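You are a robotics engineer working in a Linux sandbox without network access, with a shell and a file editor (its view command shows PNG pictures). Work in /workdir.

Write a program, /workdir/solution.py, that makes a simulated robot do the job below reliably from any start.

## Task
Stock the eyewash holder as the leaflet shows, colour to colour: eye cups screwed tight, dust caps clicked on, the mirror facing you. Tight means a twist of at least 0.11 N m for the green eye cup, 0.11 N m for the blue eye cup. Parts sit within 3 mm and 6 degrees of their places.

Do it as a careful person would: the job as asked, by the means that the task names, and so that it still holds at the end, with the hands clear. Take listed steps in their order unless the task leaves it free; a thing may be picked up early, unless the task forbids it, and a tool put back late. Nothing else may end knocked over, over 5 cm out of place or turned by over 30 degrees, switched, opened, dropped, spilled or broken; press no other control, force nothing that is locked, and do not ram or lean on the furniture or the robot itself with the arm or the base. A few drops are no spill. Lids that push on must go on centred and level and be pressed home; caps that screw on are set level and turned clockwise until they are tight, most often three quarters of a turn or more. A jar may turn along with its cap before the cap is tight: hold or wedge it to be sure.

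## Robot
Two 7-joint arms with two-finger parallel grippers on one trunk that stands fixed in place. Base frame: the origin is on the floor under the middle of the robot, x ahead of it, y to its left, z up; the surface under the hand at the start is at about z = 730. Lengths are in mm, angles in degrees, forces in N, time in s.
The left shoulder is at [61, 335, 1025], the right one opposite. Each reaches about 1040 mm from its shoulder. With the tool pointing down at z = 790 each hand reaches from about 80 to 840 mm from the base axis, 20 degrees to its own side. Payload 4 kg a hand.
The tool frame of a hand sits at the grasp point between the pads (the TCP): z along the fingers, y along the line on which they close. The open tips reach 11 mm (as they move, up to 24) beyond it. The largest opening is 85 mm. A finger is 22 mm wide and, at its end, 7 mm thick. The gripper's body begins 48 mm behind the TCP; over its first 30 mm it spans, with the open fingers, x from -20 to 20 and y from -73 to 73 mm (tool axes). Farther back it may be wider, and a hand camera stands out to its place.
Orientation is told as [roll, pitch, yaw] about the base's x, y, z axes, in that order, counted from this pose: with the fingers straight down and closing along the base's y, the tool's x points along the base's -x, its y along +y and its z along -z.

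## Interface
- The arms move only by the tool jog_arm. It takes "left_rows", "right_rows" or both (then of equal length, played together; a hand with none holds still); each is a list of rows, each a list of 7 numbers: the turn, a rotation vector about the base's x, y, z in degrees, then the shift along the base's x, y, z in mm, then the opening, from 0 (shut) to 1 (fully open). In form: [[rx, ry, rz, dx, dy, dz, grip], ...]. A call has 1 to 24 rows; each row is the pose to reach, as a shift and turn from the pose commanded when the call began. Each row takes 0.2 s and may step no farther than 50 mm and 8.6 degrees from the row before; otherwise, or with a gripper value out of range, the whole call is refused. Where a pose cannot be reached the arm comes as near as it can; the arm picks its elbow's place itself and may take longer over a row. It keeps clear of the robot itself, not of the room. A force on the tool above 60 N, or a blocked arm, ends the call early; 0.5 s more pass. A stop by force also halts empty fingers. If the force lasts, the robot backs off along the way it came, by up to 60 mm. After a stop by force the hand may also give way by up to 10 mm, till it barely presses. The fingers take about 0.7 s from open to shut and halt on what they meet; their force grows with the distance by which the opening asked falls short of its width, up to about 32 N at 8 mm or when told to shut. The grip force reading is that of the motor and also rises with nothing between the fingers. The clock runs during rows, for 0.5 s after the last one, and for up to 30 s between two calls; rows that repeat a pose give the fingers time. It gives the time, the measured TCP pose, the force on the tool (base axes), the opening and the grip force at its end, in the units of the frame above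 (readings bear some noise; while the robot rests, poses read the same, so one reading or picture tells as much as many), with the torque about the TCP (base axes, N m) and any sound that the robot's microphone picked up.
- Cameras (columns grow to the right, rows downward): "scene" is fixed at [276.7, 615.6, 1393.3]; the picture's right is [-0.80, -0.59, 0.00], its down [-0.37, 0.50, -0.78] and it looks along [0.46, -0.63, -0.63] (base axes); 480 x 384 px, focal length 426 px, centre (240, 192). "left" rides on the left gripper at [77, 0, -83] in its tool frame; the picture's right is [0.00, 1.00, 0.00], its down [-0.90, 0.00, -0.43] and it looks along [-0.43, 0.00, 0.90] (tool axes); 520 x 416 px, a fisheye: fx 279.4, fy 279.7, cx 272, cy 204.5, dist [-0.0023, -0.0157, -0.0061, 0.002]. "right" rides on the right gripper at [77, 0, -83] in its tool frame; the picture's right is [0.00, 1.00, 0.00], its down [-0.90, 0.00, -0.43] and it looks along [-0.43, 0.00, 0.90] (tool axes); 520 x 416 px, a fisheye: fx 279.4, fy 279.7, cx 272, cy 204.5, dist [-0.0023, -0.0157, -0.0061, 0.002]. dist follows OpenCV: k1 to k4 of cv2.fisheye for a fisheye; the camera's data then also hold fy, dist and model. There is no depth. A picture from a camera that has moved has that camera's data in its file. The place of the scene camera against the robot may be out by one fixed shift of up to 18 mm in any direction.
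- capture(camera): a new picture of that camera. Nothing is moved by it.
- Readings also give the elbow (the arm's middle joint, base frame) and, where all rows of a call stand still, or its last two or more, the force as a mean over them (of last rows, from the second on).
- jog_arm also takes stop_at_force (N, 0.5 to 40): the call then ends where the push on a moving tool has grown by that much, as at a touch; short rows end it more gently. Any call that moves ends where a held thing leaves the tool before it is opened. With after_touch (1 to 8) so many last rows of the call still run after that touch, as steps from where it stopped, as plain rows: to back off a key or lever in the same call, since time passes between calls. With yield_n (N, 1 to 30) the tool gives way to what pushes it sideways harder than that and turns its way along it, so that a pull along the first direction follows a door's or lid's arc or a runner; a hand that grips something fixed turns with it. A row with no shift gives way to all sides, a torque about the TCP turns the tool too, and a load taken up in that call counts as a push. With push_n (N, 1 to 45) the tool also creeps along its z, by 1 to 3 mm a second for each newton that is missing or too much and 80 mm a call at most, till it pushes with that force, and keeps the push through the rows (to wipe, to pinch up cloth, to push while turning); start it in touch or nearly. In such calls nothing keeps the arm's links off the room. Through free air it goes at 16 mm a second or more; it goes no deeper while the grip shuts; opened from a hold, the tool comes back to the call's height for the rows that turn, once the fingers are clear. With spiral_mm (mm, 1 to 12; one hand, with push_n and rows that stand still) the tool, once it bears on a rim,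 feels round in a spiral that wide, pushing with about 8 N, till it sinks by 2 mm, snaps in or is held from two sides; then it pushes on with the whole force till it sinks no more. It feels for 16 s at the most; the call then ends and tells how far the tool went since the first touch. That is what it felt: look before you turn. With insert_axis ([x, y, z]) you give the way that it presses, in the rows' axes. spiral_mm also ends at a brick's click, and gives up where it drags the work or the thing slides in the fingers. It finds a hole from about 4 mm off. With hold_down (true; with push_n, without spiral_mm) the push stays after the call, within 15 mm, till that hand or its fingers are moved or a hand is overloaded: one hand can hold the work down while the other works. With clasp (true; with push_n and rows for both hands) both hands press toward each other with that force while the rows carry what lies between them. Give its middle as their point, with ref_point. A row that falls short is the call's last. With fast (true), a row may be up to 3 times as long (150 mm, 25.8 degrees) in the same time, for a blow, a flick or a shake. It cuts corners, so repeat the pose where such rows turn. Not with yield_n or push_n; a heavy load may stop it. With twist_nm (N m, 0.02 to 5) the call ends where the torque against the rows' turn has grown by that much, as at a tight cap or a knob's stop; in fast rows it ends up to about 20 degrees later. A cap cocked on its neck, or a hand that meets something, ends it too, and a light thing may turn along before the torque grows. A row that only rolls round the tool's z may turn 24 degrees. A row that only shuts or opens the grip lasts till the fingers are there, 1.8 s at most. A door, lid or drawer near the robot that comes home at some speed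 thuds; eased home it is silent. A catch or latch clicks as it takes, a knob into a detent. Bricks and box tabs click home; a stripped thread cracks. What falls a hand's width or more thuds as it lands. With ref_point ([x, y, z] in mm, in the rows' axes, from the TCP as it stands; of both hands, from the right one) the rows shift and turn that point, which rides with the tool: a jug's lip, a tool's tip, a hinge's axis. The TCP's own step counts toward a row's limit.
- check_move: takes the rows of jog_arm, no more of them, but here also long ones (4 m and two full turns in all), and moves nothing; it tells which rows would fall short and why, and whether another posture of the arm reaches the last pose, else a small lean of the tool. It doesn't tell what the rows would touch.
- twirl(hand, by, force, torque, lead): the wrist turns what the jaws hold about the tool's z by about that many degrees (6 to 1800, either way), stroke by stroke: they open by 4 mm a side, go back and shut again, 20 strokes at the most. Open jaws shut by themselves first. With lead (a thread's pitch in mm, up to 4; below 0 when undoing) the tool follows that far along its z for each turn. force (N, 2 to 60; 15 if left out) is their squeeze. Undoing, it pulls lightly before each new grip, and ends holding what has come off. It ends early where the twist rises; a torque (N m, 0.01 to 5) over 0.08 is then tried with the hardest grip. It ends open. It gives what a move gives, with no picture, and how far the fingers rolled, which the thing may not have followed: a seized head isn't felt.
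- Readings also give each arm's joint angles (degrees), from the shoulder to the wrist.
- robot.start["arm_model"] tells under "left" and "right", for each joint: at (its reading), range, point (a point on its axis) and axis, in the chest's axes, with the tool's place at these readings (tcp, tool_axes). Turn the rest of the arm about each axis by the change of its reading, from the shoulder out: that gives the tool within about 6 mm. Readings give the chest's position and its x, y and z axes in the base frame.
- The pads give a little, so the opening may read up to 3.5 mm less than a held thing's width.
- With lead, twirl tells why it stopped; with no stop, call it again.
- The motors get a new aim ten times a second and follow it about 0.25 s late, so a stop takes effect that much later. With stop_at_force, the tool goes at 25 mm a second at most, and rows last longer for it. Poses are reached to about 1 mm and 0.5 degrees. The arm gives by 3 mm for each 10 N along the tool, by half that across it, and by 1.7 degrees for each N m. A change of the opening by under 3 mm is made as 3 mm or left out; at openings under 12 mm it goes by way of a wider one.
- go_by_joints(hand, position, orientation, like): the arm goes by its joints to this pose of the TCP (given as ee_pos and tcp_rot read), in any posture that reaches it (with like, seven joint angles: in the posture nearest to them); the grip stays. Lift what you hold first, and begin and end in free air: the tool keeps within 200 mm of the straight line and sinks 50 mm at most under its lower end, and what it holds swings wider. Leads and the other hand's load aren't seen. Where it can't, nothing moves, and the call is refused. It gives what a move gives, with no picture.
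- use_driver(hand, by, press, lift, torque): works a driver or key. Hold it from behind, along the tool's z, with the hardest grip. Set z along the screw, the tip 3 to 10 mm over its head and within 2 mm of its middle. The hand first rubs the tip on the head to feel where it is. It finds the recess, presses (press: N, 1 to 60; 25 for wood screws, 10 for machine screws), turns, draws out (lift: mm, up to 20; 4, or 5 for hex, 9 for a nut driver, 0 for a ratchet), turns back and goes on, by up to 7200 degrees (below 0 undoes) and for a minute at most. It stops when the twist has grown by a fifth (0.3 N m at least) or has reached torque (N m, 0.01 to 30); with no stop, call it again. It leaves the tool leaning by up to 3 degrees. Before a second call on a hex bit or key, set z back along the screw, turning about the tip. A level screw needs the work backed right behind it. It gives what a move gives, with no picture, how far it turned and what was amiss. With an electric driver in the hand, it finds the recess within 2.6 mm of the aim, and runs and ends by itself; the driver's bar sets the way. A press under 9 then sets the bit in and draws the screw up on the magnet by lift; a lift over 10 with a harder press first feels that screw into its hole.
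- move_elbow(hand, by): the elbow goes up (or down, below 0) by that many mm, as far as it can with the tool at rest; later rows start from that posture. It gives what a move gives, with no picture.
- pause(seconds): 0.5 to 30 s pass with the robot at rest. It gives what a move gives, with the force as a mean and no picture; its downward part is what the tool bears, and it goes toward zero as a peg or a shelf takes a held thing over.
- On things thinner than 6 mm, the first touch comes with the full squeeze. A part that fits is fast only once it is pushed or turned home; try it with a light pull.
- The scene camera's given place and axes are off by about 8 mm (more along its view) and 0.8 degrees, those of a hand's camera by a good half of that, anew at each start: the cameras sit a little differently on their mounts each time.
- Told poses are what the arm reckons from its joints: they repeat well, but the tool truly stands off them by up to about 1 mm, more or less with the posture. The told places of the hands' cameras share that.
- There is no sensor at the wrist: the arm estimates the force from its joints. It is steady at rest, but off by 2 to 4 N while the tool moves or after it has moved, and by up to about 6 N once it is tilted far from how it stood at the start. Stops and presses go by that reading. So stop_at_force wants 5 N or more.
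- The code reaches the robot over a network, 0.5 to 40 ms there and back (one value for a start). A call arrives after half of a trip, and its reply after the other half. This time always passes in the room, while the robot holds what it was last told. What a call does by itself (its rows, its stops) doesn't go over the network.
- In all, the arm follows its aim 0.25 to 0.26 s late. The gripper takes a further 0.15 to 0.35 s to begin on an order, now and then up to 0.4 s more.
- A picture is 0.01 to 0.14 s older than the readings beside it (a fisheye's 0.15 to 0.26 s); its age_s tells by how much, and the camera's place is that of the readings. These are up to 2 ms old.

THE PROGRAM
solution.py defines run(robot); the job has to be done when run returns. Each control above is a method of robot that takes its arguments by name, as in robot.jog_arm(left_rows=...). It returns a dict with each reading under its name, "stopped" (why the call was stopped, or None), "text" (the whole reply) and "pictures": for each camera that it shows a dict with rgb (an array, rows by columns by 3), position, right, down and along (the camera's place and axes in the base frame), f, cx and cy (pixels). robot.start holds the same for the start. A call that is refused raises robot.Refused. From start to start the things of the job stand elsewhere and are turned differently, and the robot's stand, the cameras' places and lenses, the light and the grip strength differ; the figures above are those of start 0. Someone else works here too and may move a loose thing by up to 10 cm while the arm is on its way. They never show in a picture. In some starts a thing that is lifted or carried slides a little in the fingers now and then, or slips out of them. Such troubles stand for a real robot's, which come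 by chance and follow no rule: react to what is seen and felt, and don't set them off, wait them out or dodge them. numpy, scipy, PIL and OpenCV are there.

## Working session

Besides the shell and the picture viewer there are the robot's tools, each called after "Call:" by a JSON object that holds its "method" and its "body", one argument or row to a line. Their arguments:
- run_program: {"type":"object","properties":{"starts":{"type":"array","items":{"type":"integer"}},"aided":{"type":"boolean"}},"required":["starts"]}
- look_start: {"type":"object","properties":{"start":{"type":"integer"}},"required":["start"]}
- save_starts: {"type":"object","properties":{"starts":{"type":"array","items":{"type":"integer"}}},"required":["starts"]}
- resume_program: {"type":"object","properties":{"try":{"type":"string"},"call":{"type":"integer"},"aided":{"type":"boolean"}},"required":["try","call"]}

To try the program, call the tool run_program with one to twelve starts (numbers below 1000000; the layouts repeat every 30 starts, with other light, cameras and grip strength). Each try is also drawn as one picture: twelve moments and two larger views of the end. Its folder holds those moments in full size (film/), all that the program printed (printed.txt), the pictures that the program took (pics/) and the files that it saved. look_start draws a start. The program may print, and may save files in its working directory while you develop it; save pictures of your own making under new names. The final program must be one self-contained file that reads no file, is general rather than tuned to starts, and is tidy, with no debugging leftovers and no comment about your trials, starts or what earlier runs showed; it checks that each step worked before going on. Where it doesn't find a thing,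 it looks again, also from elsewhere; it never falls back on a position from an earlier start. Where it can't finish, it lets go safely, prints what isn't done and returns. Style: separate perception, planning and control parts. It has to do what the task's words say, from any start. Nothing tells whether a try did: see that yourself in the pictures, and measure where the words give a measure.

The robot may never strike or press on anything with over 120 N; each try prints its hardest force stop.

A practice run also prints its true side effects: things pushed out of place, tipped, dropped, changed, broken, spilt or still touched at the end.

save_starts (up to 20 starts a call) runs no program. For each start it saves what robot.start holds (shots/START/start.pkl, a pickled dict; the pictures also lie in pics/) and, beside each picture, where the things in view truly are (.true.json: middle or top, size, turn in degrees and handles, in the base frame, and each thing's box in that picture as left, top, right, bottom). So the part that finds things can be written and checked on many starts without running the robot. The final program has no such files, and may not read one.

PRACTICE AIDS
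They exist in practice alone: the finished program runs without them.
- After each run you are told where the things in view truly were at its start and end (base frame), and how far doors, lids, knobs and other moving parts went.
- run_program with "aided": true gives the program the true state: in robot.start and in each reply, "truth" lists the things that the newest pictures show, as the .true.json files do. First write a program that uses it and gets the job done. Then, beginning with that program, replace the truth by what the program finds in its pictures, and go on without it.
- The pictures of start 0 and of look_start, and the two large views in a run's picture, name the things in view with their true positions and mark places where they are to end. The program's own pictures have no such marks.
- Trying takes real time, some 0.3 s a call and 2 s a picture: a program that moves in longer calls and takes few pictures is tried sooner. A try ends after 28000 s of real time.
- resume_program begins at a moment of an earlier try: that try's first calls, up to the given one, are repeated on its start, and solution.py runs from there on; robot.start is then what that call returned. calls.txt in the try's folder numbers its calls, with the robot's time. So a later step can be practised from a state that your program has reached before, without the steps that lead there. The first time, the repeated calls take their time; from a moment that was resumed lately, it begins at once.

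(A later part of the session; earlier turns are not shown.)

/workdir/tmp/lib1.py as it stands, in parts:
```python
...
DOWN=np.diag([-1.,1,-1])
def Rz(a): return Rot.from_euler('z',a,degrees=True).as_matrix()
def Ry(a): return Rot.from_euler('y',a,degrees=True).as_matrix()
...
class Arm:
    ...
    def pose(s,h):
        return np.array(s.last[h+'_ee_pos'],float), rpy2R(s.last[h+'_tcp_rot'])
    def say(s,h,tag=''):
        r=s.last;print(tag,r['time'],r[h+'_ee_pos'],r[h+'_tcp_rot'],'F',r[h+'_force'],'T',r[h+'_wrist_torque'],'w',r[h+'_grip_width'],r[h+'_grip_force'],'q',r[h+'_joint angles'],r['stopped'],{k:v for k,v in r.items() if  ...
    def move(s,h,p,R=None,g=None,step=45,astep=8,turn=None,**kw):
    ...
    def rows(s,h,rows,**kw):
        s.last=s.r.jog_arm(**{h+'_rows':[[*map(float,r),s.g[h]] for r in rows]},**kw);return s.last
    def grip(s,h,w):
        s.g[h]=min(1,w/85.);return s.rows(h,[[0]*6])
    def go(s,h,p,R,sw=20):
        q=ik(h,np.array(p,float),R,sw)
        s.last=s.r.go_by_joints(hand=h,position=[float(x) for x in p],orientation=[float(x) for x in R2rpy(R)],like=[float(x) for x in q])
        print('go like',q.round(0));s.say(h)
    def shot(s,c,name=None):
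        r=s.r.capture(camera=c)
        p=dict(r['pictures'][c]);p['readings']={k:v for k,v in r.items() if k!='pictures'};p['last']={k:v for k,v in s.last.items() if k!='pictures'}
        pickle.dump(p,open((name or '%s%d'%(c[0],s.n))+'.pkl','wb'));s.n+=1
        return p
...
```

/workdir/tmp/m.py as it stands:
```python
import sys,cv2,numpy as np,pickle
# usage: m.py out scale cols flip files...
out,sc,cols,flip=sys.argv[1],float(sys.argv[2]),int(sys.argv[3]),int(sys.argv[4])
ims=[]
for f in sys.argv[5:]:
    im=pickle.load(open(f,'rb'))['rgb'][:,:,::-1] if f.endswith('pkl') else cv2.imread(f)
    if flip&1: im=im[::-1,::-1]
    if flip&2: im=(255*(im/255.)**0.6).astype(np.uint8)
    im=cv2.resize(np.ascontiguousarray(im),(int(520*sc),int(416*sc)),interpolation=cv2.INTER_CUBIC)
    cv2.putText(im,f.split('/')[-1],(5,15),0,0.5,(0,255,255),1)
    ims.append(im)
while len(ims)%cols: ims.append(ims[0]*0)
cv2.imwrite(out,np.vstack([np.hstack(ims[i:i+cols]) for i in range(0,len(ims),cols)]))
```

View /workdir/tmp/a.png

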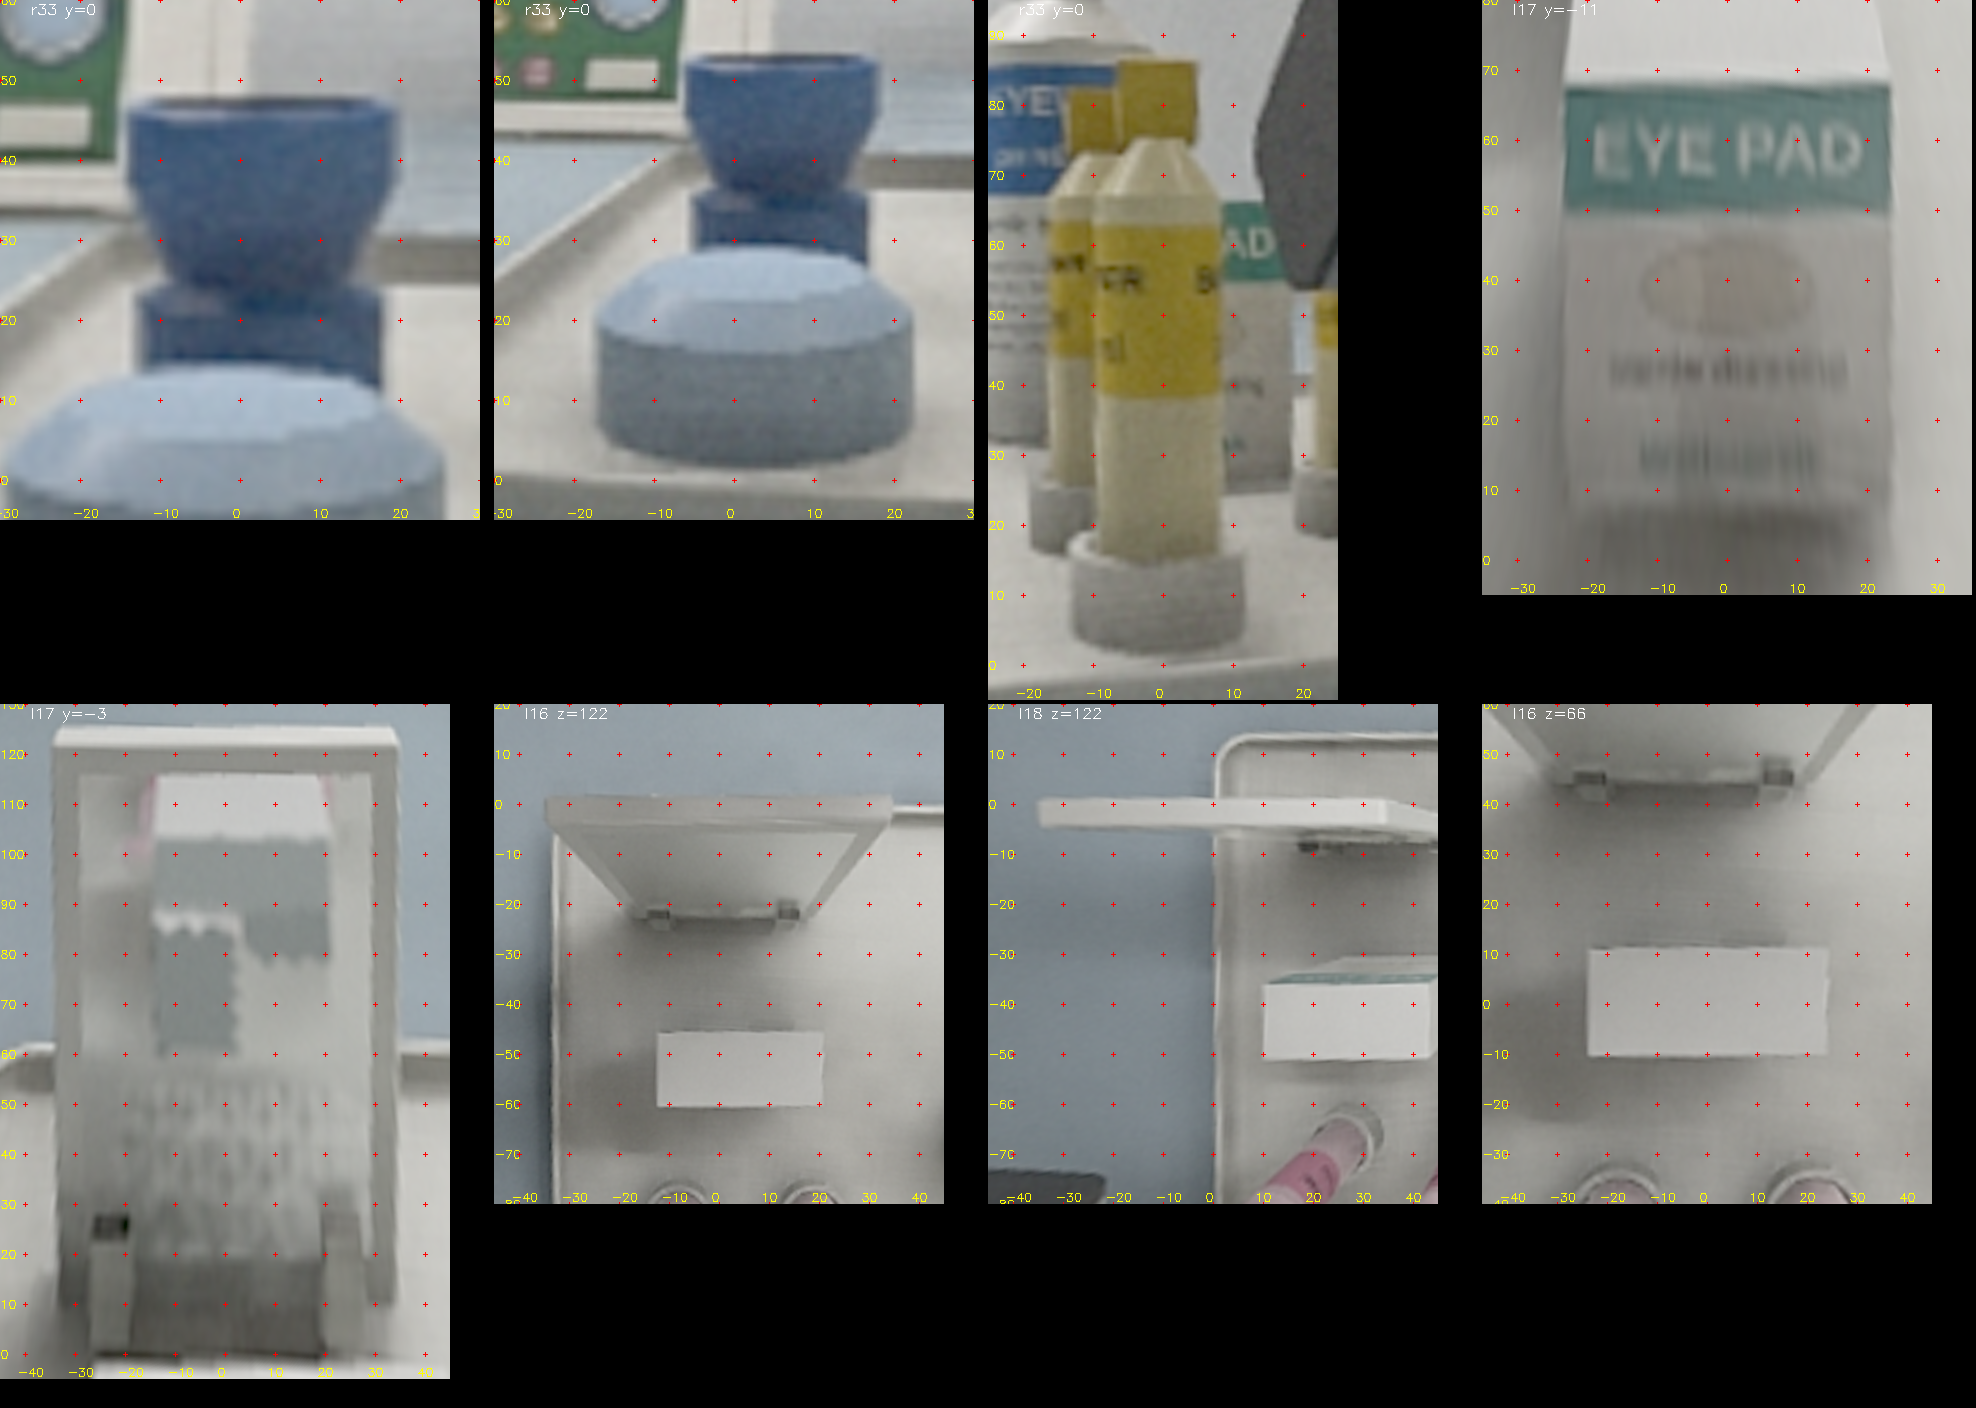

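```bash
cd /workdir; cat >> tmp/lib1.py <<'E'
import time
HP=np.array([590.2,-8.9,730]);HR=Rz(-90.52)
def H(x,y,z): return HP+HR@[x,y,z]
def fine(a,h,p,R,tol=0.35):
    a.move(h,p,R)
    for i in range(4):
        a.rows(h,[[0]*6])
        p0,R0=a.pose(h)
        if np.linalg.norm((p0-p)[:2])<tol: break
        a.move(h,p,R)
    a.say(h,'fine %d'%i)
def note(a):
    t=a.last['text'].split('\n');print('   >>',[l for l in t if not l.startswith(('left_','right_','chest','time'))])
E
cat tmp/lib1.py > solution.py; cat >> solution.py <<'E'
def run(robot):
    a=Arm(robot)
    a.go('right',[400,-450,1000],Rz(-20)@DOWN)
    for h,b,w in (('left',[845,168,815],H(-112,17,6+85)),('right',[753,-325,819],H(112,17,6+85))):
        R=Ry(-30)@DOWN
        b=np.array(b,float)
        a.move(h,b+[-40,0,130],R);a.move(h,b-R[:,2]*70,R);a.move(h,b,R);a.say(h)
        a.grip(h,0);a.say(h,'gripped')
        a.move(h,b+[0,0,150],R);a.say(h)
        a.move(h,w+[0,0,150],R)
        fine(a,h,w+[0,0,46],R);a.shot(h)
        for k in range(5):
            a.rows(h,[[0,0,0,0,0,-5],[0,0,0,0,0,-10]],stop_at_force=10);a.say(h,'down')
        a.grip(h,70)
        a.move(h,w-R[:,2]*70,R);a.shot(h)
        a.move(h,[450,400*np.sign(w[1]),1000],DOWN,g=1)
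    h='left'
    c=np.array([655,234,774.]);R=Rz(90)@DOWN
    a.move(h,c+[0,0,100],R,g=.6);a.move(h,c,R);a.grip(h,0);a.say(h,'cup')
    a.move(h,c+[0,0,160],R)
    w=H(-112,17,6+130+40)
    a.move(h,w+[0,0,25],R);fine(a,h,w+[0,0,4],R);a.shot(h)
    for k in range(5):
        a.rows(h,[[0,0,0,0,0,-2],[0,0,0,0,0,-4]],stop_at_force=6);a.say(h,'down');note(a)
E
```

```text
(no output)
```

Call:
{"method": "run_program", "body": {
  "starts": [259]
}}

```text
start 259: the program ran to its end; ended at 76 s after 71 calls; force stops 0; side effects: eye green cup is still touched; picture: runs/009_start259/film.png
truly, at the start (base frame, mm): eyewash holder middle [590.0, -9.0, 786.0], turned -91.0 degrees; green eyewash bottle middle [845.0, 168.0, 795.0], turned 154.0 degrees; pink pod middle [570.0, 300.0, 775.0], turned -87.0 degrees; pink pod middle [567.0, 350.0, 775.0], turned -87.0 degrees; pink pod middle [620.0, 303.0, 775.0], turned -87.0 degrees; pink pod middle [617.0, 352.0, 775.0], turned -87.0 degrees; eye pad pack middle [676.0, 334.0, 765.0], turned -87.0 degrees; blue eyewash bottle middle [753.0, -325.0, 799.0], turned -1.0 degrees; yellow pod middle [585.0, -311.0, 775.0], turned -92.0 degrees; yellow pod middle [583.0, -361.0, 775.0], turned -92.0 degrees; yellow pod middle [635.0, -313.0, 775.0], turned -92.0 degrees; yellow pod middle [633.0, -363.0, 775.0], turned -92.0 degrees; eye pad pack middle [692.0, -342.0, 765.0], turned -92.0 degrees; mirror middle [732.0, 342.0, 793.0], turned -87.0 degrees; green eye cup middle [655.0, 234.0, 755.0], turned -87.0 degrees; green dust cap middle [581.0, 234.0, 743.0], turned -87.0 degrees
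truly, at the end (base frame, mm): eyewash holder middle [591.0, -9.0, 786.0], turned -91.0 degrees; green eyewash bottle middle [608.0, 103.0, 803.0], turned 153.0 degrees; pink pod middle [570.0, 300.0, 775.0], turned -87.0 degrees; pink pod middle [567.0, 350.0, 775.0], turned -87.0 degrees; pink pod middle [620.0, 303.0, 775.0], turned -87.0 degrees; pink pod middle [617.0, 352.0, 775.0], turned -87.0 degrees; eye pad pack middle [676.0, 334.0, 765.0], turned -87.0 degrees; blue eyewash bottle middle [606.0, -121.0, 803.0], turned -2.0 degrees; yellow pod middle [585.0, -311.0, 775.0], turned -92.0 degrees; yellow pod middle [583.0, -361.0, 775.0], turned -92.0 degrees; yellow pod middle [635.0, -313.0, 775.0], turned -92.0 degrees; yellow pod middle [633.0, -363.0, 775.0], turned -92.0 degrees; eye pad pack middle [692.0, -343.0, 765.0], turned -92.0 degrees; mirror middle [732.0, 342.0, 793.0], turned -87.0 degrees; green eye cup middle [608.0, 103.0, 881.0], turned -87.0 degrees; green dust cap middle [581.0, 234.0, 743.0], turned -87.0 degrees
0.7 25.2 q [11.3, 42.1, -25.2, 105.6, 80.4, 29.8, 82.3] None {}
down 50.3 [606.1, -120.2, 823.0] [0.0, -30.1, -0.1] F [0.3, 0.8, 0.0] T [-0.24, -0.13, 0.13] w 50.7 25.7 q [11.7, 42.4, -24.7, 105.7, 81.3, 29.6, 81.2] stopped in row 2 (right hand): the force on the tool changed by as much as was asked; the commanded pose now lies on the row's line, as far along as the tool got {}
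cup 60.4 [654.8, 233.9, 773.5] [0.0, 0.1, 90.0] F [-1.1, 0.8, 0.7] T [-0.14, 0.11, 0.09] w 35.6 26.1 q [1.7, 56.5, -15.2, 69.6, 15.3, 55.8, 71.0] None {}
fine 3 71.0 [608.4, 102.7, 909.9] [-0.1, -0.3, 90.1] F [-1.4, 0.5, 0.4] T [-0.29, -0.01, -0.2] w 35.6 26.2 q [14.6, 46.3, -17.1, 63.8, 13.2, 71.8, 59.1] None {}
down 72.0 [607.4, 103.0, 906.0] [-0.1, -0.3, 90.1] F [-1.0, 0.3, 0.9] T [-0.17, 0.06, 0.02] w 35.6 25.7 q [14.5, 46.3, -17.1, 64.4, 13.3, 71.1, 59.0] None {}
   >> ["left joints allow a turn about the tool's z of: [130.0, -270.0]"]
down 72.9 [608.1, 102.5, 901.6] [-0.1, -0.3, 90.1] F [-0.9, 0.8, 0.8] T [-0.31, -0.05, 0.04] w 35.6 25.9 q [14.6, 46.7, -17.0, 64.6, 13.3, 70.5, 58.9] None {}
   >> ["left joints allow a turn about the tool's z of: [130.0, -270.0]"]
down 73.8 [608.0, 102.9, 899.7] [-0.2, -0.2, 90.1] F [-1.3, 0.6, 3.7] T [-0.22, -0.07, 0.13] w 35.6 25.3 q [14.5, 46.7, -17.0, 65.1, 13.4, 70.0, 58.9] None {}
   >> ["left joints allow a turn about the tool's z of: [130.0, -270.0]"]
down 75.0 [608.2, 102.7, 899.7] [-0.1, -0.2, 90.1] F [-1.5, 0.6, 1.3] T [-0.19, -0.08, 0.13] w 35.6 25.9 q [14.5, 46.7, -17.0, 64.9, 13.4, 70.2, 58.9] stopped in row 2 (left hand): the force on the tool changed by as much as was asked; the commanded pose now lies on the row's line, as far along as the tool got {}
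   >> ["left joints allow a turn about the tool's z of: [130.0, -270.0]", "stopped in row 2 (left hand): the force on the tool changed by as much as was asked; the commanded pose now lies on the row's line, as far along as the tool got"]
down 76.3 [608.2, 102.7, 899.8] [-0.1, -0.3, 90.1] F [-1.4, 0.6, 1.1] T [-0.19, -0.07, 0.12] w 35.6 26.1 q [14.5, 46.8, -17.0, 64.8, 13.4, 70.2, 58.9] stopped in row 2 (left hand): the force on the tool changed by as much as was asked; the commanded pose now lies on the row's line, as far along as the tool got {}
   >> ["left joints allow a turn about the tool's z of: [130.0, -270.0]", "stopped in row 2 (left hand): the force on the tool changed by as much as was asked; the commanded pose now lies on the row's line, as far along as the tool got"]
```

```bash
cd /workdir; D=runs/009_start259; cut -c1-170 $D/printed.txt | sed -n 3,24p; python tmp/m.py tmp/a.png 1.2 3 3 $D/{l0,l1,r2,r3,l4}.pkl $D/film/11*; tail -12 $D/calls.txt
```

```text
 7.3 [844.4, 167.7, 815.1] [0.0, -30.2, 0.0] F [-2.4, 0.7, 0.8] T [-0.18, 0.19, -0.02] w 85.3 0.1 q [5.1, 63.9, -24.0, 55.1, 44.6, 39.6, 140.1] None {}
gripped 9.1 [844.3, 167.9, 814.8] [0.0, -30.2, 0.0] F [-2.9, 0.7, 1.1] T [-0.25, 0.15, -0.05] w 50.4 25.0 q [5.2, 63.9, -24.0, 55.1, 44.6, 39.5, 140.1] None {}
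 10.4 [845.3, 167.7, 964.4] [0.1, -29.6, 0.0] F [-1.0, 2.9, -2.9] T [-0.45, -0.08, -0.1] w 50.4 25.0 q [5.2, 57.0, -29.9, 42.0, 38.9, 58.8, 150.7] None {}
fine 3 19.1 [608.3, 102.3, 867.1] [-0.1, -30.1, 0.0] F [-1.1, 1.4, -1.5] T [-0.26, 0.02, -0.15] w 50.4 24.6 q [20.3, 36.4, -14.3, 102.1, 58.8, 26.9, 99.9] None {}
down 20.1 [608.2, 102.9, 857.2] [0.0, -30.1, -0.1] F [-1.0, 2.1, -2.1] T [-0.22, 0.21, 0.1] w 50.4 25.0 q [21.3, 37.3, -12.8, 102.7, 60.5, 25.5, 97.8] None {}
down 21.0 [608.3, 102.8, 847.6] [0.0, -30.1, -0.1] F [-1.2, 1.5, -1.8] T [-0.15, -0.01, 0.01] w 50.4 24.9 q [22.3, 38.2, -11.3, 103.1, 62.1, 24.1, 95.8] None {}
down 21.9 [608.4, 102.8, 837.4] [0.0, -30.1, -0.1] F [-1.4, 1.3, -1.0] T [-0.04, 0.11, 0.1] w 50.4 24.5 q [23.3, 39.1, -9.7, 103.5, 63.9, 22.7, 93.6] None {}
down 23.5 [608.8, 102.1, 827.8] [-0.1, -30.1, 0.0] F [-2.5, 1.9, -0.7] T [-0.13, -0.11, -0.16] w 50.4 25.2 q [24.5, 40.1, -8.0, 103.8, 65.6, 21.3, 91.2] None {}
down 24.4 [608.3, 102.3, 822.8] [0.0, -30.4, 0.0] F [-5.1, 2.5, 6.6] T [-0.28, -0.15, 0.12] w 50.4 24.5 q [25.8, 40.5, -6.3, 104.3, 67.4, 20.2, 88.9] None {}
 33.7 [753.1, -325.9, 820.0] [-0.3, -30.0, 0.1] F [-0.8, 1.2, -0.3] T [-0.01, -0.23, -0.01] w 85.3 0.1 q [-17.7, 53.1, -32.8, 85.2, 62.5, 27.3, 131.2] None {}
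gripped 35.5 [752.7, -325.4, 818.7] [-0.3, -30.0, 0.1] F [-0.7, 0.1, -2.1] T [0.0, -0.44, 0.11] w 50.7 25.2 q [-17.6, 53.1, -32.7, 85.3, 62.5, 27.2, 131.0] None {}
 36.8 [752.8, -325.1, 969.2] [0.1, -30.0, -0.1] F [-0.2, 0.3, -4.3] T [-0.01, -0.38, 0.2] w 50.7 25.1 q [-23.5, 44.7, -46.7, 75.9, 48.7, 46.1, 147.3] None {}
fine 3 45.4 [605.5, -121.1, 866.5] [0.1, -30.1, -0.1] F [-2.4, 1.3, -3.1] T [-0.05, -0.56, -0.1] w 50.7 25.4 q [8.1, 38.4, -30.0, 104.0, 71.8, 33.5, 91.8] None {}
down 46.4 [605.3, -120.1, 856.3] [0.1, -30.1, -0.1] F [-2.0, 1.9, -2.6] T [-0.16, -0.48, 0.06] w 50.7 25.0 q [9.0, 39.3, -28.8, 104.5, 73.9, 32.5, 89.5] None {}
down 47.3 [606.1, -120.6, 846.1] [0.1, -30.1, -0.1] F [-2.5, 1.1, -2.3] T [-0.04, -0.54, 0.1] w 50.7 24.7 q [9.8, 40.2, -27.5, 104.9, 76.1, 31.5, 87.1] None {}
down 48.2 [606.2, -120.3, 836.8] [0.1, -30.1, -0.1] F [-1.0, 1.3, -2.9] T [-0.26, -0.27, 0.1] w 50.7 25.3 q [10.5, 41.1, -26.4, 105.2, 78.1, 30.7, 84.9] None {}
down 49.1 [606.3, -120.6, 826.7] [0.1, -30.1, -0.1] F [-1.1, 2.2, -2.8] T [-0.33, -0.44, 0.07] w 50.7 25.2 q [11.3, 42.1, -25.2, 105.6, 80.4, 29.8, 82.3] None {}
down 50.3 [606.1, -120.2, 823.0] [0.0, -30.1, -0.1] F [0.3, 0.8, 0.0] T [-0.24, -0.13, 0.13] w 50.7 25.7 q [11.7, 42.4, -24.7, 105.7, 81.3, 29.6, 81.2] stopped in row 2 (
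cup 60.4 [654.8, 233.9, 773.5] [0.0, 0.1, 90.0] F [-1.1, 0.8, 0.7] T [-0.14, 0.11, 0.09] w 35.6 26.1 q [1.7, 56.5, -15.2, 69.6, 15.3, 55.8, 71.0] None {}
fine 3 71.0 [608.4, 102.7, 909.9] [-0.1, -0.3, 90.1] F [-1.4, 0.5, 0.4] T [-0.29, -0.01, -0.2] w 35.6 26.2 q [14.6, 46.3, -17.1, 63.8, 13.2, 71.8, 59.1] None {}
down 72.0 [607.4, 103.0, 906.0] [-0.1, -0.3, 90.1] F [-1.0, 0.3, 0.9] T [-0.17, 0.06, 0.02] w 35.6 25.7 q [14.5, 46.3, -17.1, 64.4, 13.3, 71.1, 59.0] None {}
   >> ["left joints allow a turn about the tool's z of: [130.0, -270.0]"]
60 67.3 s jog_arm
61 68.0 s jog_arm
62 68.8 s jog_arm
63 69.6 s jog_arm
64 70.3 s jog_arm
65 71.0 s jog_arm
66 71.0 s capture
67 72.0 s jog_arm
68 72.9 s jog_arm
69 73.8 s jog_arm
70 75.0 s jog_arm
71 76.3 s jog_arm
```

View /workdir/tmp/a.png

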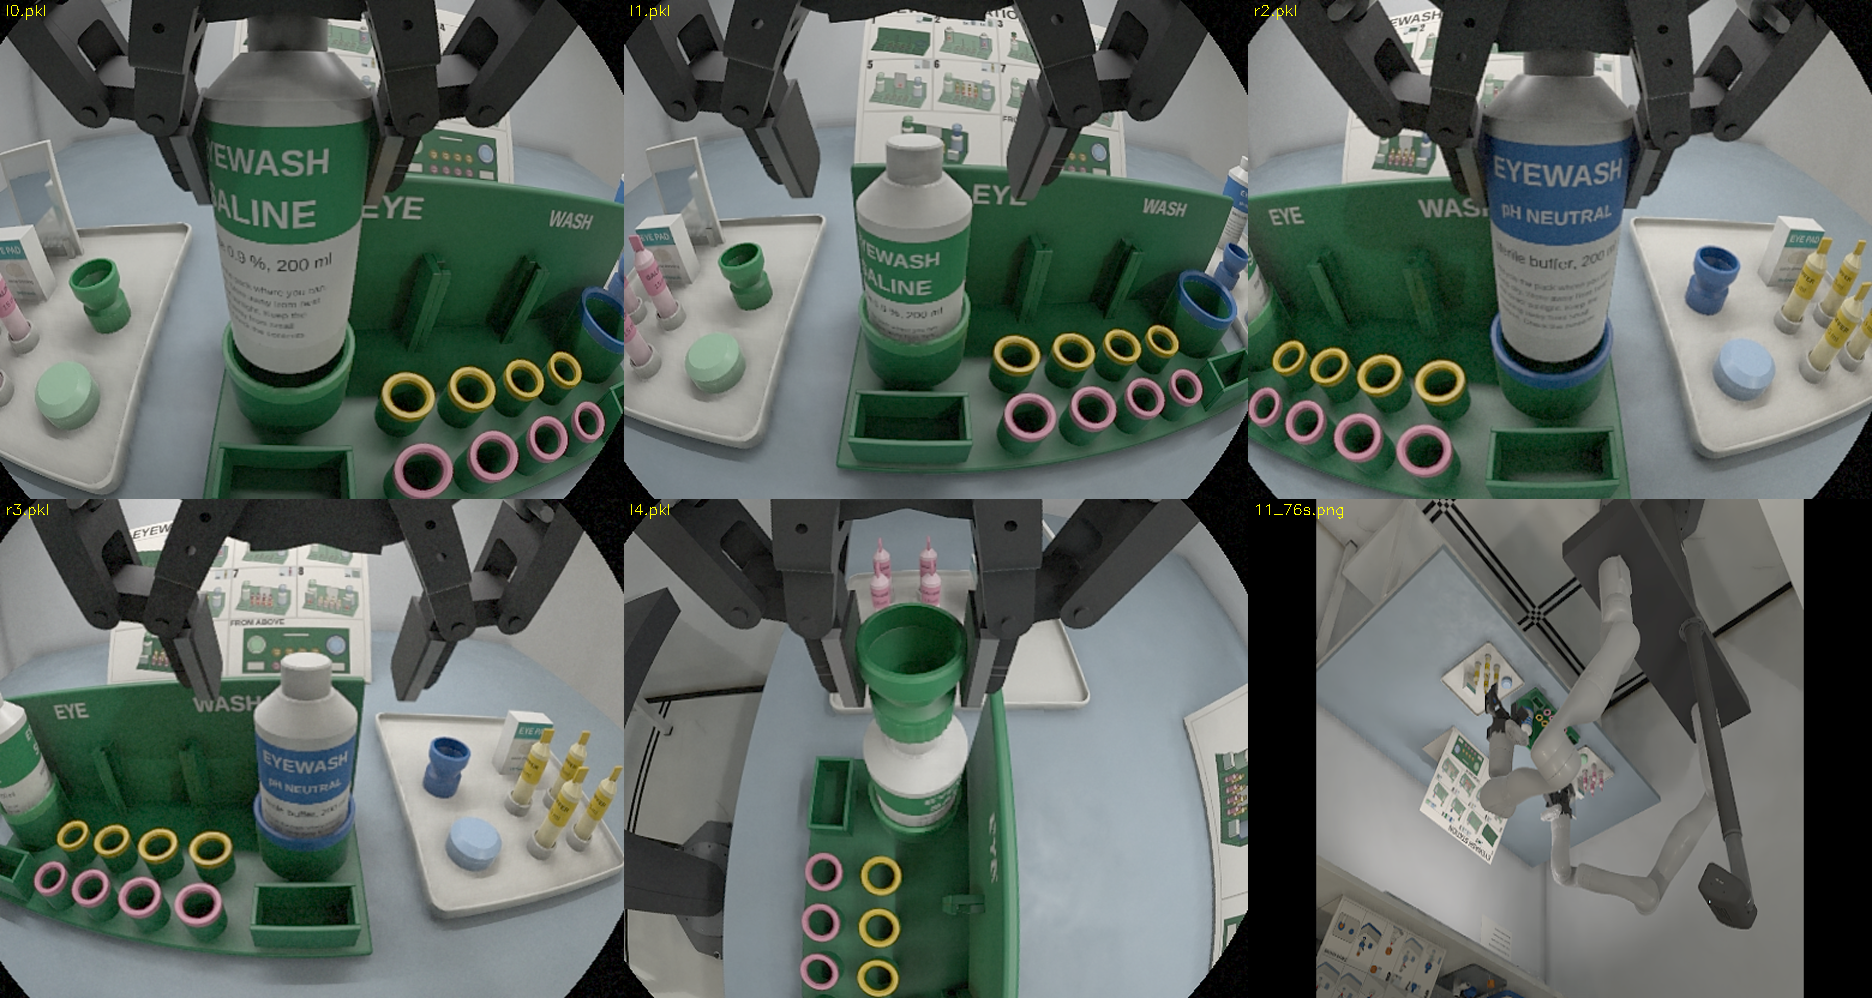

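```bash
cd /workdir; cat tmp/lib1.py > solution.py; cat >> solution.py <<'E'
def run(robot):
    a=Arm(robot);h='left';a.g[h]=0
    for k in range(8):
        a.rows(h,[[0,0,-5*(i+1),0,0,0] for i in range(3)],twist_nm=0.15);a.say(h,'turn');note(a)
    a.shot(h)
    a.last=robot.twirl(hand=h,by=720,lead=3,torque=0.15,force=20);a.say(h,'twirl');note(a);print(a.last.keys())
    a.shot(h)
E
```

```text
(no output)
```

Call:
{"method": "resume_program", "body": {
  "try": "runs/009_start259",
  "call": 71
}}

```text
start 259: the program ran to its end; ended at 145 s after 11 calls; force stops 0; side effects: none; picture: runs/010_start259/film.png
truly, at the start (base frame, mm): eyewash holder middle [590.0, -9.0, 786.0], turned -91.0 degrees; green eyewash bottle middle [845.0, 168.0, 795.0], turned 154.0 degrees; pink pod middle [570.0, 300.0, 775.0], turned -87.0 degrees; pink pod middle [567.0, 350.0, 775.0], turned -87.0 degrees; pink pod middle [620.0, 303.0, 775.0], turned -87.0 degrees; pink pod middle [617.0, 352.0, 775.0], turned -87.0 degrees; eye pad pack middle [676.0, 334.0, 765.0], turned -87.0 degrees; blue eyewash bottle middle [753.0, -325.0, 799.0], turned -1.0 degrees; yellow pod middle [585.0, -311.0, 775.0], turned -92.0 degrees; yellow pod middle [583.0, -361.0, 775.0], turned -92.0 degrees; yellow pod middle [635.0, -313.0, 775.0], turned -92.0 degrees; yellow pod middle [633.0, -363.0, 775.0], turned -92.0 degrees; eye pad pack middle [692.0, -342.0, 765.0], turned -92.0 degrees; mirror middle [732.0, 342.0, 793.0], turned -87.0 degrees; green eye cup middle [655.0, 234.0, 755.0], turned -87.0 degrees; green dust cap middle [581.0, 234.0, 743.0], turned -87.0 degrees
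truly, at the end (base frame, mm): eyewash holder middle [591.0, -9.0, 786.0], turned -91.0 degrees; green eyewash bottle middle [607.0, 103.0, 803.0], turned 30.0 degrees; pink pod middle [570.0, 300.0, 775.0], turned -87.0 degrees; pink pod middle [567.0, 350.0, 775.0], turned -87.0 degrees; pink pod middle [620.0, 303.0, 775.0], turned -87.0 degrees; pink pod middle [617.0, 352.0, 775.0], turned -87.0 degrees; eye pad pack middle [676.0, 334.0, 765.0], turned -87.0 degrees; blue eyewash bottle middle [606.0, -121.0, 803.0], turned -2.0 degrees; yellow pod middle [585.0, -311.0, 775.0], turned -92.0 degrees; yellow pod middle [583.0, -361.0, 775.0], turned -92.0 degrees; yellow pod middle [635.0, -313.0, 775.0], turned -92.0 degrees; yellow pod middle [633.0, -363.0, 775.0], turned -92.0 degrees; eye pad pack middle [692.0, -343.0, 765.0], turned -92.0 degrees; mirror middle [732.0, 342.0, 793.0], turned -87.0 degrees; green eye cup middle [607.0, 103.0, 878.0], turned 169.0 degrees; green dust cap middle [581.0, 234.0, 743.0], turned -87.0 degrees
t the tool's z of: [100.0, -300.0]"]
turn 79.6 [608.5, 103.1, 899.5] [-0.1, -0.2, 53.5] F [-2.0, 0.8, 0.4] T [-0.23, -0.21, -0.05] w 35.6 25.5 q [10.6, 48.0, -25.6, 64.8, 20.0, 71.2, 91.4] stopped in row 3 (left hand): the torque grew by the amount asked; the commanded pose is now the measured one {}
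   >> ["left joints allow a turn about the tool's z of: [100.0, -310.0]", 'stopped in row 3 (left hand): the torque grew by the amount asked; the commanded pose is now the measured one']
turn 81.1 [608.4, 103.5, 899.5] [0.0, -0.1, 38.2] F [-0.5, 1.8, 0.7] T [-0.18, 0.01, 0.03] w 35.6 25.8 q [9.0, 48.8, -29.2, 64.7, 22.8, 71.9, 105.1] None {}
   >> ["left joints allow a turn about the tool's z of: [80.0, -320.0]"]
turn 82.2 [608.4, 103.1, 899.4] [0.0, -0.2, 23.3] F [0.3, 0.1, 0.1] T [-0.31, 0.11, 0.06] w 35.6 25.6 q [7.7, 49.4, -32.5, 64.7, 25.5, 72.4, 118.3] None {}
   >> ["left joints allow a turn about the tool's z of: [70.0, -340.0]"]
turn 83.3 [608.0, 103.5, 899.5] [0.0, -0.2, 8.1] F [0.1, 0.4, 0.6] T [-0.06, 0.27, 0.01] w 35.6 25.7 q [6.3, 50.2, -35.9, 64.7, 28.2, 73.1, 132.0] None {}
   >> ["left joints allow a turn about the tool's z of: [50.0, -350.0]"]
turn 84.4 [608.0, 103.0, 899.5] [0.0, -0.1, -6.6] F [-0.1, 0.5, 0.6] T [-0.09, 0.2, -0.06] w 35.6 25.9 q [5.1, 51.0, -39.1, 64.6, 30.8, 73.9, 145.1] None {}
   >> ["left joints allow a turn about the tool's z of: [40.0, -360.0]"]
turn 85.5 [608.0, 103.4, 899.5] [0.1, -0.1, -14.4] F [0.2, 0.3, -0.3] T [0.01, -0.02, -0.11] w 35.6 25.4 q [4.5, 51.5, -40.7, 64.6, 32.2, 74.3, 152.1] stopped in row 3 (left hand): the torque grew by the amount asked; the commanded pose is now the measured one {}
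   >> ["left joints allow a turn about the tool's z of: [30.0, -360.0]", 'stopped in row 3 (left hand): the torque grew by the amount asked; the commanded pose is now the measured one']
twirl 145.3 [606.8, 104.5, 897.5] [-0.1, -0.3, -14.6] F [-0.9, 0.9, 0.2] T [-0.15, 0.03, -0.03] w 53.6 0.1 q [3.8, 51.5, -41.5, 65.5, 32.7, 73.8, 151.9] None {}
   >> ['fingers rolled: 720.0', 'strokes: 5']
dict_keys(['stopped', 'text', 'time', 'left_ee_pos', 'left_tcp_rot', 'left_force', 'left_mean force', 'left_wrist_torque', 'left_grip_width', 'left_grip_force', 'left_joint angles', 'left_elbow', 'right_ee_pos', 'right_tcp_rot', 'right_force', 'right_mean force', 'right_wrist_torque', 'right_grip_width', 'right_grip_force', 'right_joint angles', 'right_elbow', 'chest position', 'chest axes', 'fingers rolled', 'strokes', 'pictures'])
```

```bash
cd /workdir; cat tmp/lib1.py > solution.py; cat >> solution.py <<'E'
def run(robot):
    a=Arm(robot);h='left';a.g[h]=0;o='right'
    w=H(-112,17,8+72);R=Rz(25)@Ry(-58)@DOWN
    a.move(o,[400,-200,950],Rz(10)@Ry(-30)@DOWN,g=70/85);a.say(o)
    a.move(o,w-R[:,2]*70,R);a.say(o);note(a)
    a.move(o,w,R);a.say(o);note(a)
    a.grip(o,0);a.say(o);note(a);a.shot(o);a.shot('scene');a.shot(h)
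    def show(tag):
        r=a.last;print(tag,r['time'],r['left_ee_pos'],r['left_tcp_rot'][2],r['left_force'],r['left_wrist_torque'],'|',r['right_tcp_rot'],r['right_force'],r['right_wrist_torque'],r['stopped'],[l for l in r['text'].split('\n') if not l.startswith(('left','right','chest','time'))])
    a.rows(h,[[0,0,-8*(i+1),0,0,0] for i in range(10)]);show('a')
    a.grip(h,46);a.rows(h,[[0,0,20*(i+1),0,0,0] for i in range(12)]);a.grip(h,0);show('regrip')
    a.rows(h,[[0,0,-8*(i+1),0,0,-1.5*(i+1)/20] for i in range(20)]);show('b')
    a.grip(h,46);a.rows(h,[[0,0,20*(i+1),0,0,0] for i in range(10)]);a.grip(h,0);show('regrip')
    for k in range(28):
        a.rows(h,[[0,0,-4*(i+1),0,0,-0.03*(i+1)] for i in range(2)]+[[0,0,-8,0,0,-.06]]);show(240+8*(k+1))
    a.shot(o)
E
```

```text
(no output)
```

Call:
{"method": "resume_program", "body": {
  "try": "runs/009_start259",
  "call": 71
}}

```text
start 259: the program ran to its end; ended at 136 s after 44 calls; force stops 0; side effects: eye green bottle is still touched; eye green cup is still touched; picture: runs/011_start259/film.png
truly, at the start (base frame, mm): eyewash holder middle [590.0, -9.0, 786.0], turned -91.0 degrees; green eyewash bottle middle [845.0, 168.0, 795.0], turned 154.0 degrees; pink pod middle [570.0, 300.0, 775.0], turned -87.0 degrees; pink pod middle [567.0, 350.0, 775.0], turned -87.0 degrees; pink pod middle [620.0, 303.0, 775.0], turned -87.0 degrees; pink pod middle [617.0, 352.0, 775.0], turned -87.0 degrees; eye pad pack middle [676.0, 334.0, 765.0], turned -87.0 degrees; blue eyewash bottle middle [753.0, -325.0, 799.0], turned -1.0 degrees; yellow pod middle [585.0, -311.0, 775.0], turned -92.0 degrees; yellow pod middle [583.0, -361.0, 775.0], turned -92.0 degrees; yellow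 pod middle [635.0, -313.0, 775.0], turned -92.0 degrees; yellow pod middle [633.0, -363.0, 775.0], turned -92.0 degrees; eye pad pack middle [692.0, -342.0, 765.0], turned -92.0 degrees; mirror middle [732.0, 342.0, 793.0], turned -87.0 degrees; green eye cup middle [655.0, 234.0, 755.0], turned -87.0 degrees; green dust cap middle [581.0, 234.0, 743.0], turned -87.0 degrees
truly, at the end (base frame, mm): eyewash holder middle [591.0, -9.0, 786.0], turned -91.0 degrees; green eyewash bottle middle [609.0, 102.0, 803.0], turned 152.0 degrees; pink pod middle [570.0, 300.0, 775.0], turned -87.0 degrees; pink pod middle [567.0, 350.0, 775.0], turned -87.0 degrees; pink pod middle [620.0, 303.0, 775.0], turned -87.0 degrees; pink pod middle [617.0, 352.0, 775.0], turned -87.0 degrees; eye pad pack middle [676.0, 334.0, 765.0], turned -87.0 degrees; blue eyewash bottle middle [606.0, -121.0, 803.0], turned -2.0 degrees; yellow pod middle [585.0, -311.0, 775.0], turned -92.0 degrees; yellow pod middle [583.0, -361.0, 775.0], turned -92.0 degrees; yellow pod middle [635.0, -313.0, 775.0], turned -92.0 degrees; yellow pod middle [633.0, -363.0, 775.0], turned -92.0 degrees; eye pad pack middle [692.0, -343.0, 765.0], turned -92.0 degrees; mirror middle [732.0, 342.0, 793.0], turned -87.0 degrees; green eye cup middle [608.0, 102.0, 877.0], turned 169.0 degrees; green dust cap middle [581.0, 234.0, 743.0], turned -87.0 degrees
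 [0.4, -58.0, 24.9] [-3.2, 5.1, -3.4] [-0.17, -0.65, -0.08] None []
336 117.8 [608.5, 102.4, 897.6] -166.1 [2.8, 0.0, 1.3] [-0.42, -0.18, 0.1] | [0.4, -58.0, 24.8] [-2.8, 4.6, -3.7] [-0.1, -0.65, 0.0] None []
344 118.9 [608.2, 102.5, 897.6] -174.2 [2.8, 0.2, 1.9] [-0.36, -0.06, 0.0] | [0.2, -58.0, 25.0] [-2.5, 4.8, -3.7] [-0.1, -0.78, 0.0] None []
352 120.0 [608.8, 102.3, 897.3] 177.9 [2.4, 0.4, 3.4] [-0.5, 0.04, 0.0] | [0.4, -58.0, 24.8] [-2.4, 4.2, -3.7] [-0.03, -0.71, -0.02] None []
360 121.1 [608.5, 102.4, 897.3] 170.2 [2.2, 0.0, 2.5] [-0.2, 0.18, -0.08] | [0.3, -58.0, 25.0] [-2.7, 4.7, -3.8] [-0.1, -0.7, -0.18] None []
368 122.2 [608.5, 102.4, 897.2] 161.9 [2.2, -0.3, 2.2] [-0.22, -0.06, -0.11] | [0.2, -58.0, 25.0] [-2.7, 4.5, -4.2] [-0.01, -0.8, -0.18] None []
376 123.3 [607.9, 102.3, 897.2] 153.9 [3.3, -0.5, 3.0] [-0.47, -0.04, 0.12] | [0.1, -58.0, 25.1] [-3.7, 4.8, -4.0] [-0.01, -0.78, -0.16] None []
384 124.4 [607.9, 102.0, 897.1] 146.0 [3.0, -0.2, 3.6] [-0.37, 0.25, 0.03] | [0.3, -58.0, 25.0] [-2.2, 4.1, -3.8] [-0.15, -0.72, -0.12] None []
392 125.5 [608.0, 102.2, 897.0] 137.9 [2.1, -1.6, 1.7] [-0.23, 0.08, -0.14] | [0.1, -57.9, 25.1] [-2.8, 4.0, -4.2] [-0.07, -0.72, -0.07] None []
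400 126.7 [607.7, 102.1, 897.0] 129.7 [0.8, -0.3, 2.5] [-0.3, -0.16, 0.06] | [0.1, -57.9, 25.2] [-2.1, 3.5, -3.7] [-0.18, -0.65, -0.03] None []
408 127.8 [608.2, 101.9, 896.9] 122.2 [2.1, 0.2, 3.5] [-0.39, 0.16, 0.01] | [0.4, -57.8, 24.9] [-1.8, 4.8, -4.4] [-0.21, -0.72, -0.14] None []
416 128.9 [607.9, 102.2, 896.8] 113.8 [2.2, -0.8, 3.3] [-0.3, 0.07, 0.07] | [0.1, -57.8, 25.2] [-2.3, 5.0, -4.6] [-0.28, -0.84, -0.11] None []
424 130.0 [607.8, 102.1, 896.8] 106.0 [0.6, -0.6, 3.6] [-0.26, 0.14, -0.07] | [0.1, -57.8, 25.1] [-1.7, 4.9, -3.9] [-0.27, -0.85, -0.09] None []
432 131.1 [607.8, 102.0, 896.7] 97.7 [1.5, -0.4, 2.6] [-0.38, 0.24, 0.18] | [0.2, -57.9, 25.1] [-1.5, 4.2, -3.7] [-0.09, -0.62, -0.13] None []
440 132.2 [608.0, 102.0, 896.7] 89.8 [3.1, -0.4, 2.9] [-0.36, 0.27, -0.02] | [0.2, -57.8, 25.1] [-2.1, 4.8, -3.9] [-0.14, -0.77, -0.11] None []
448 133.3 [608.1, 102.0, 896.7] 81.7 [2.5, -1.1, 3.0] [-0.14, 0.16, -0.16] | [0.2, -57.8, 25.0] [-2.1, 5.8, -4.2] [-0.18, -0.6, -0.19] None []
456 134.4 [608.3, 101.8, 896.5] 74.0 [1.4, 0.0, 3.5] [-0.43, 0.02, 0.04] | [0.4, -57.8, 24.8] [-1.9, 5.6, -3.7] [-0.27, -0.63, -0.02] None []
464 135.5 [608.5, 101.7, 896.4] 65.9 [1.6, -1.1, 2.6] [-0.37, 0.11, -0.04] | [0.6, -57.7, 24.7] [-1.3, 5.2, -4.1] [-0.15, -0.53, 0.0] None []
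```

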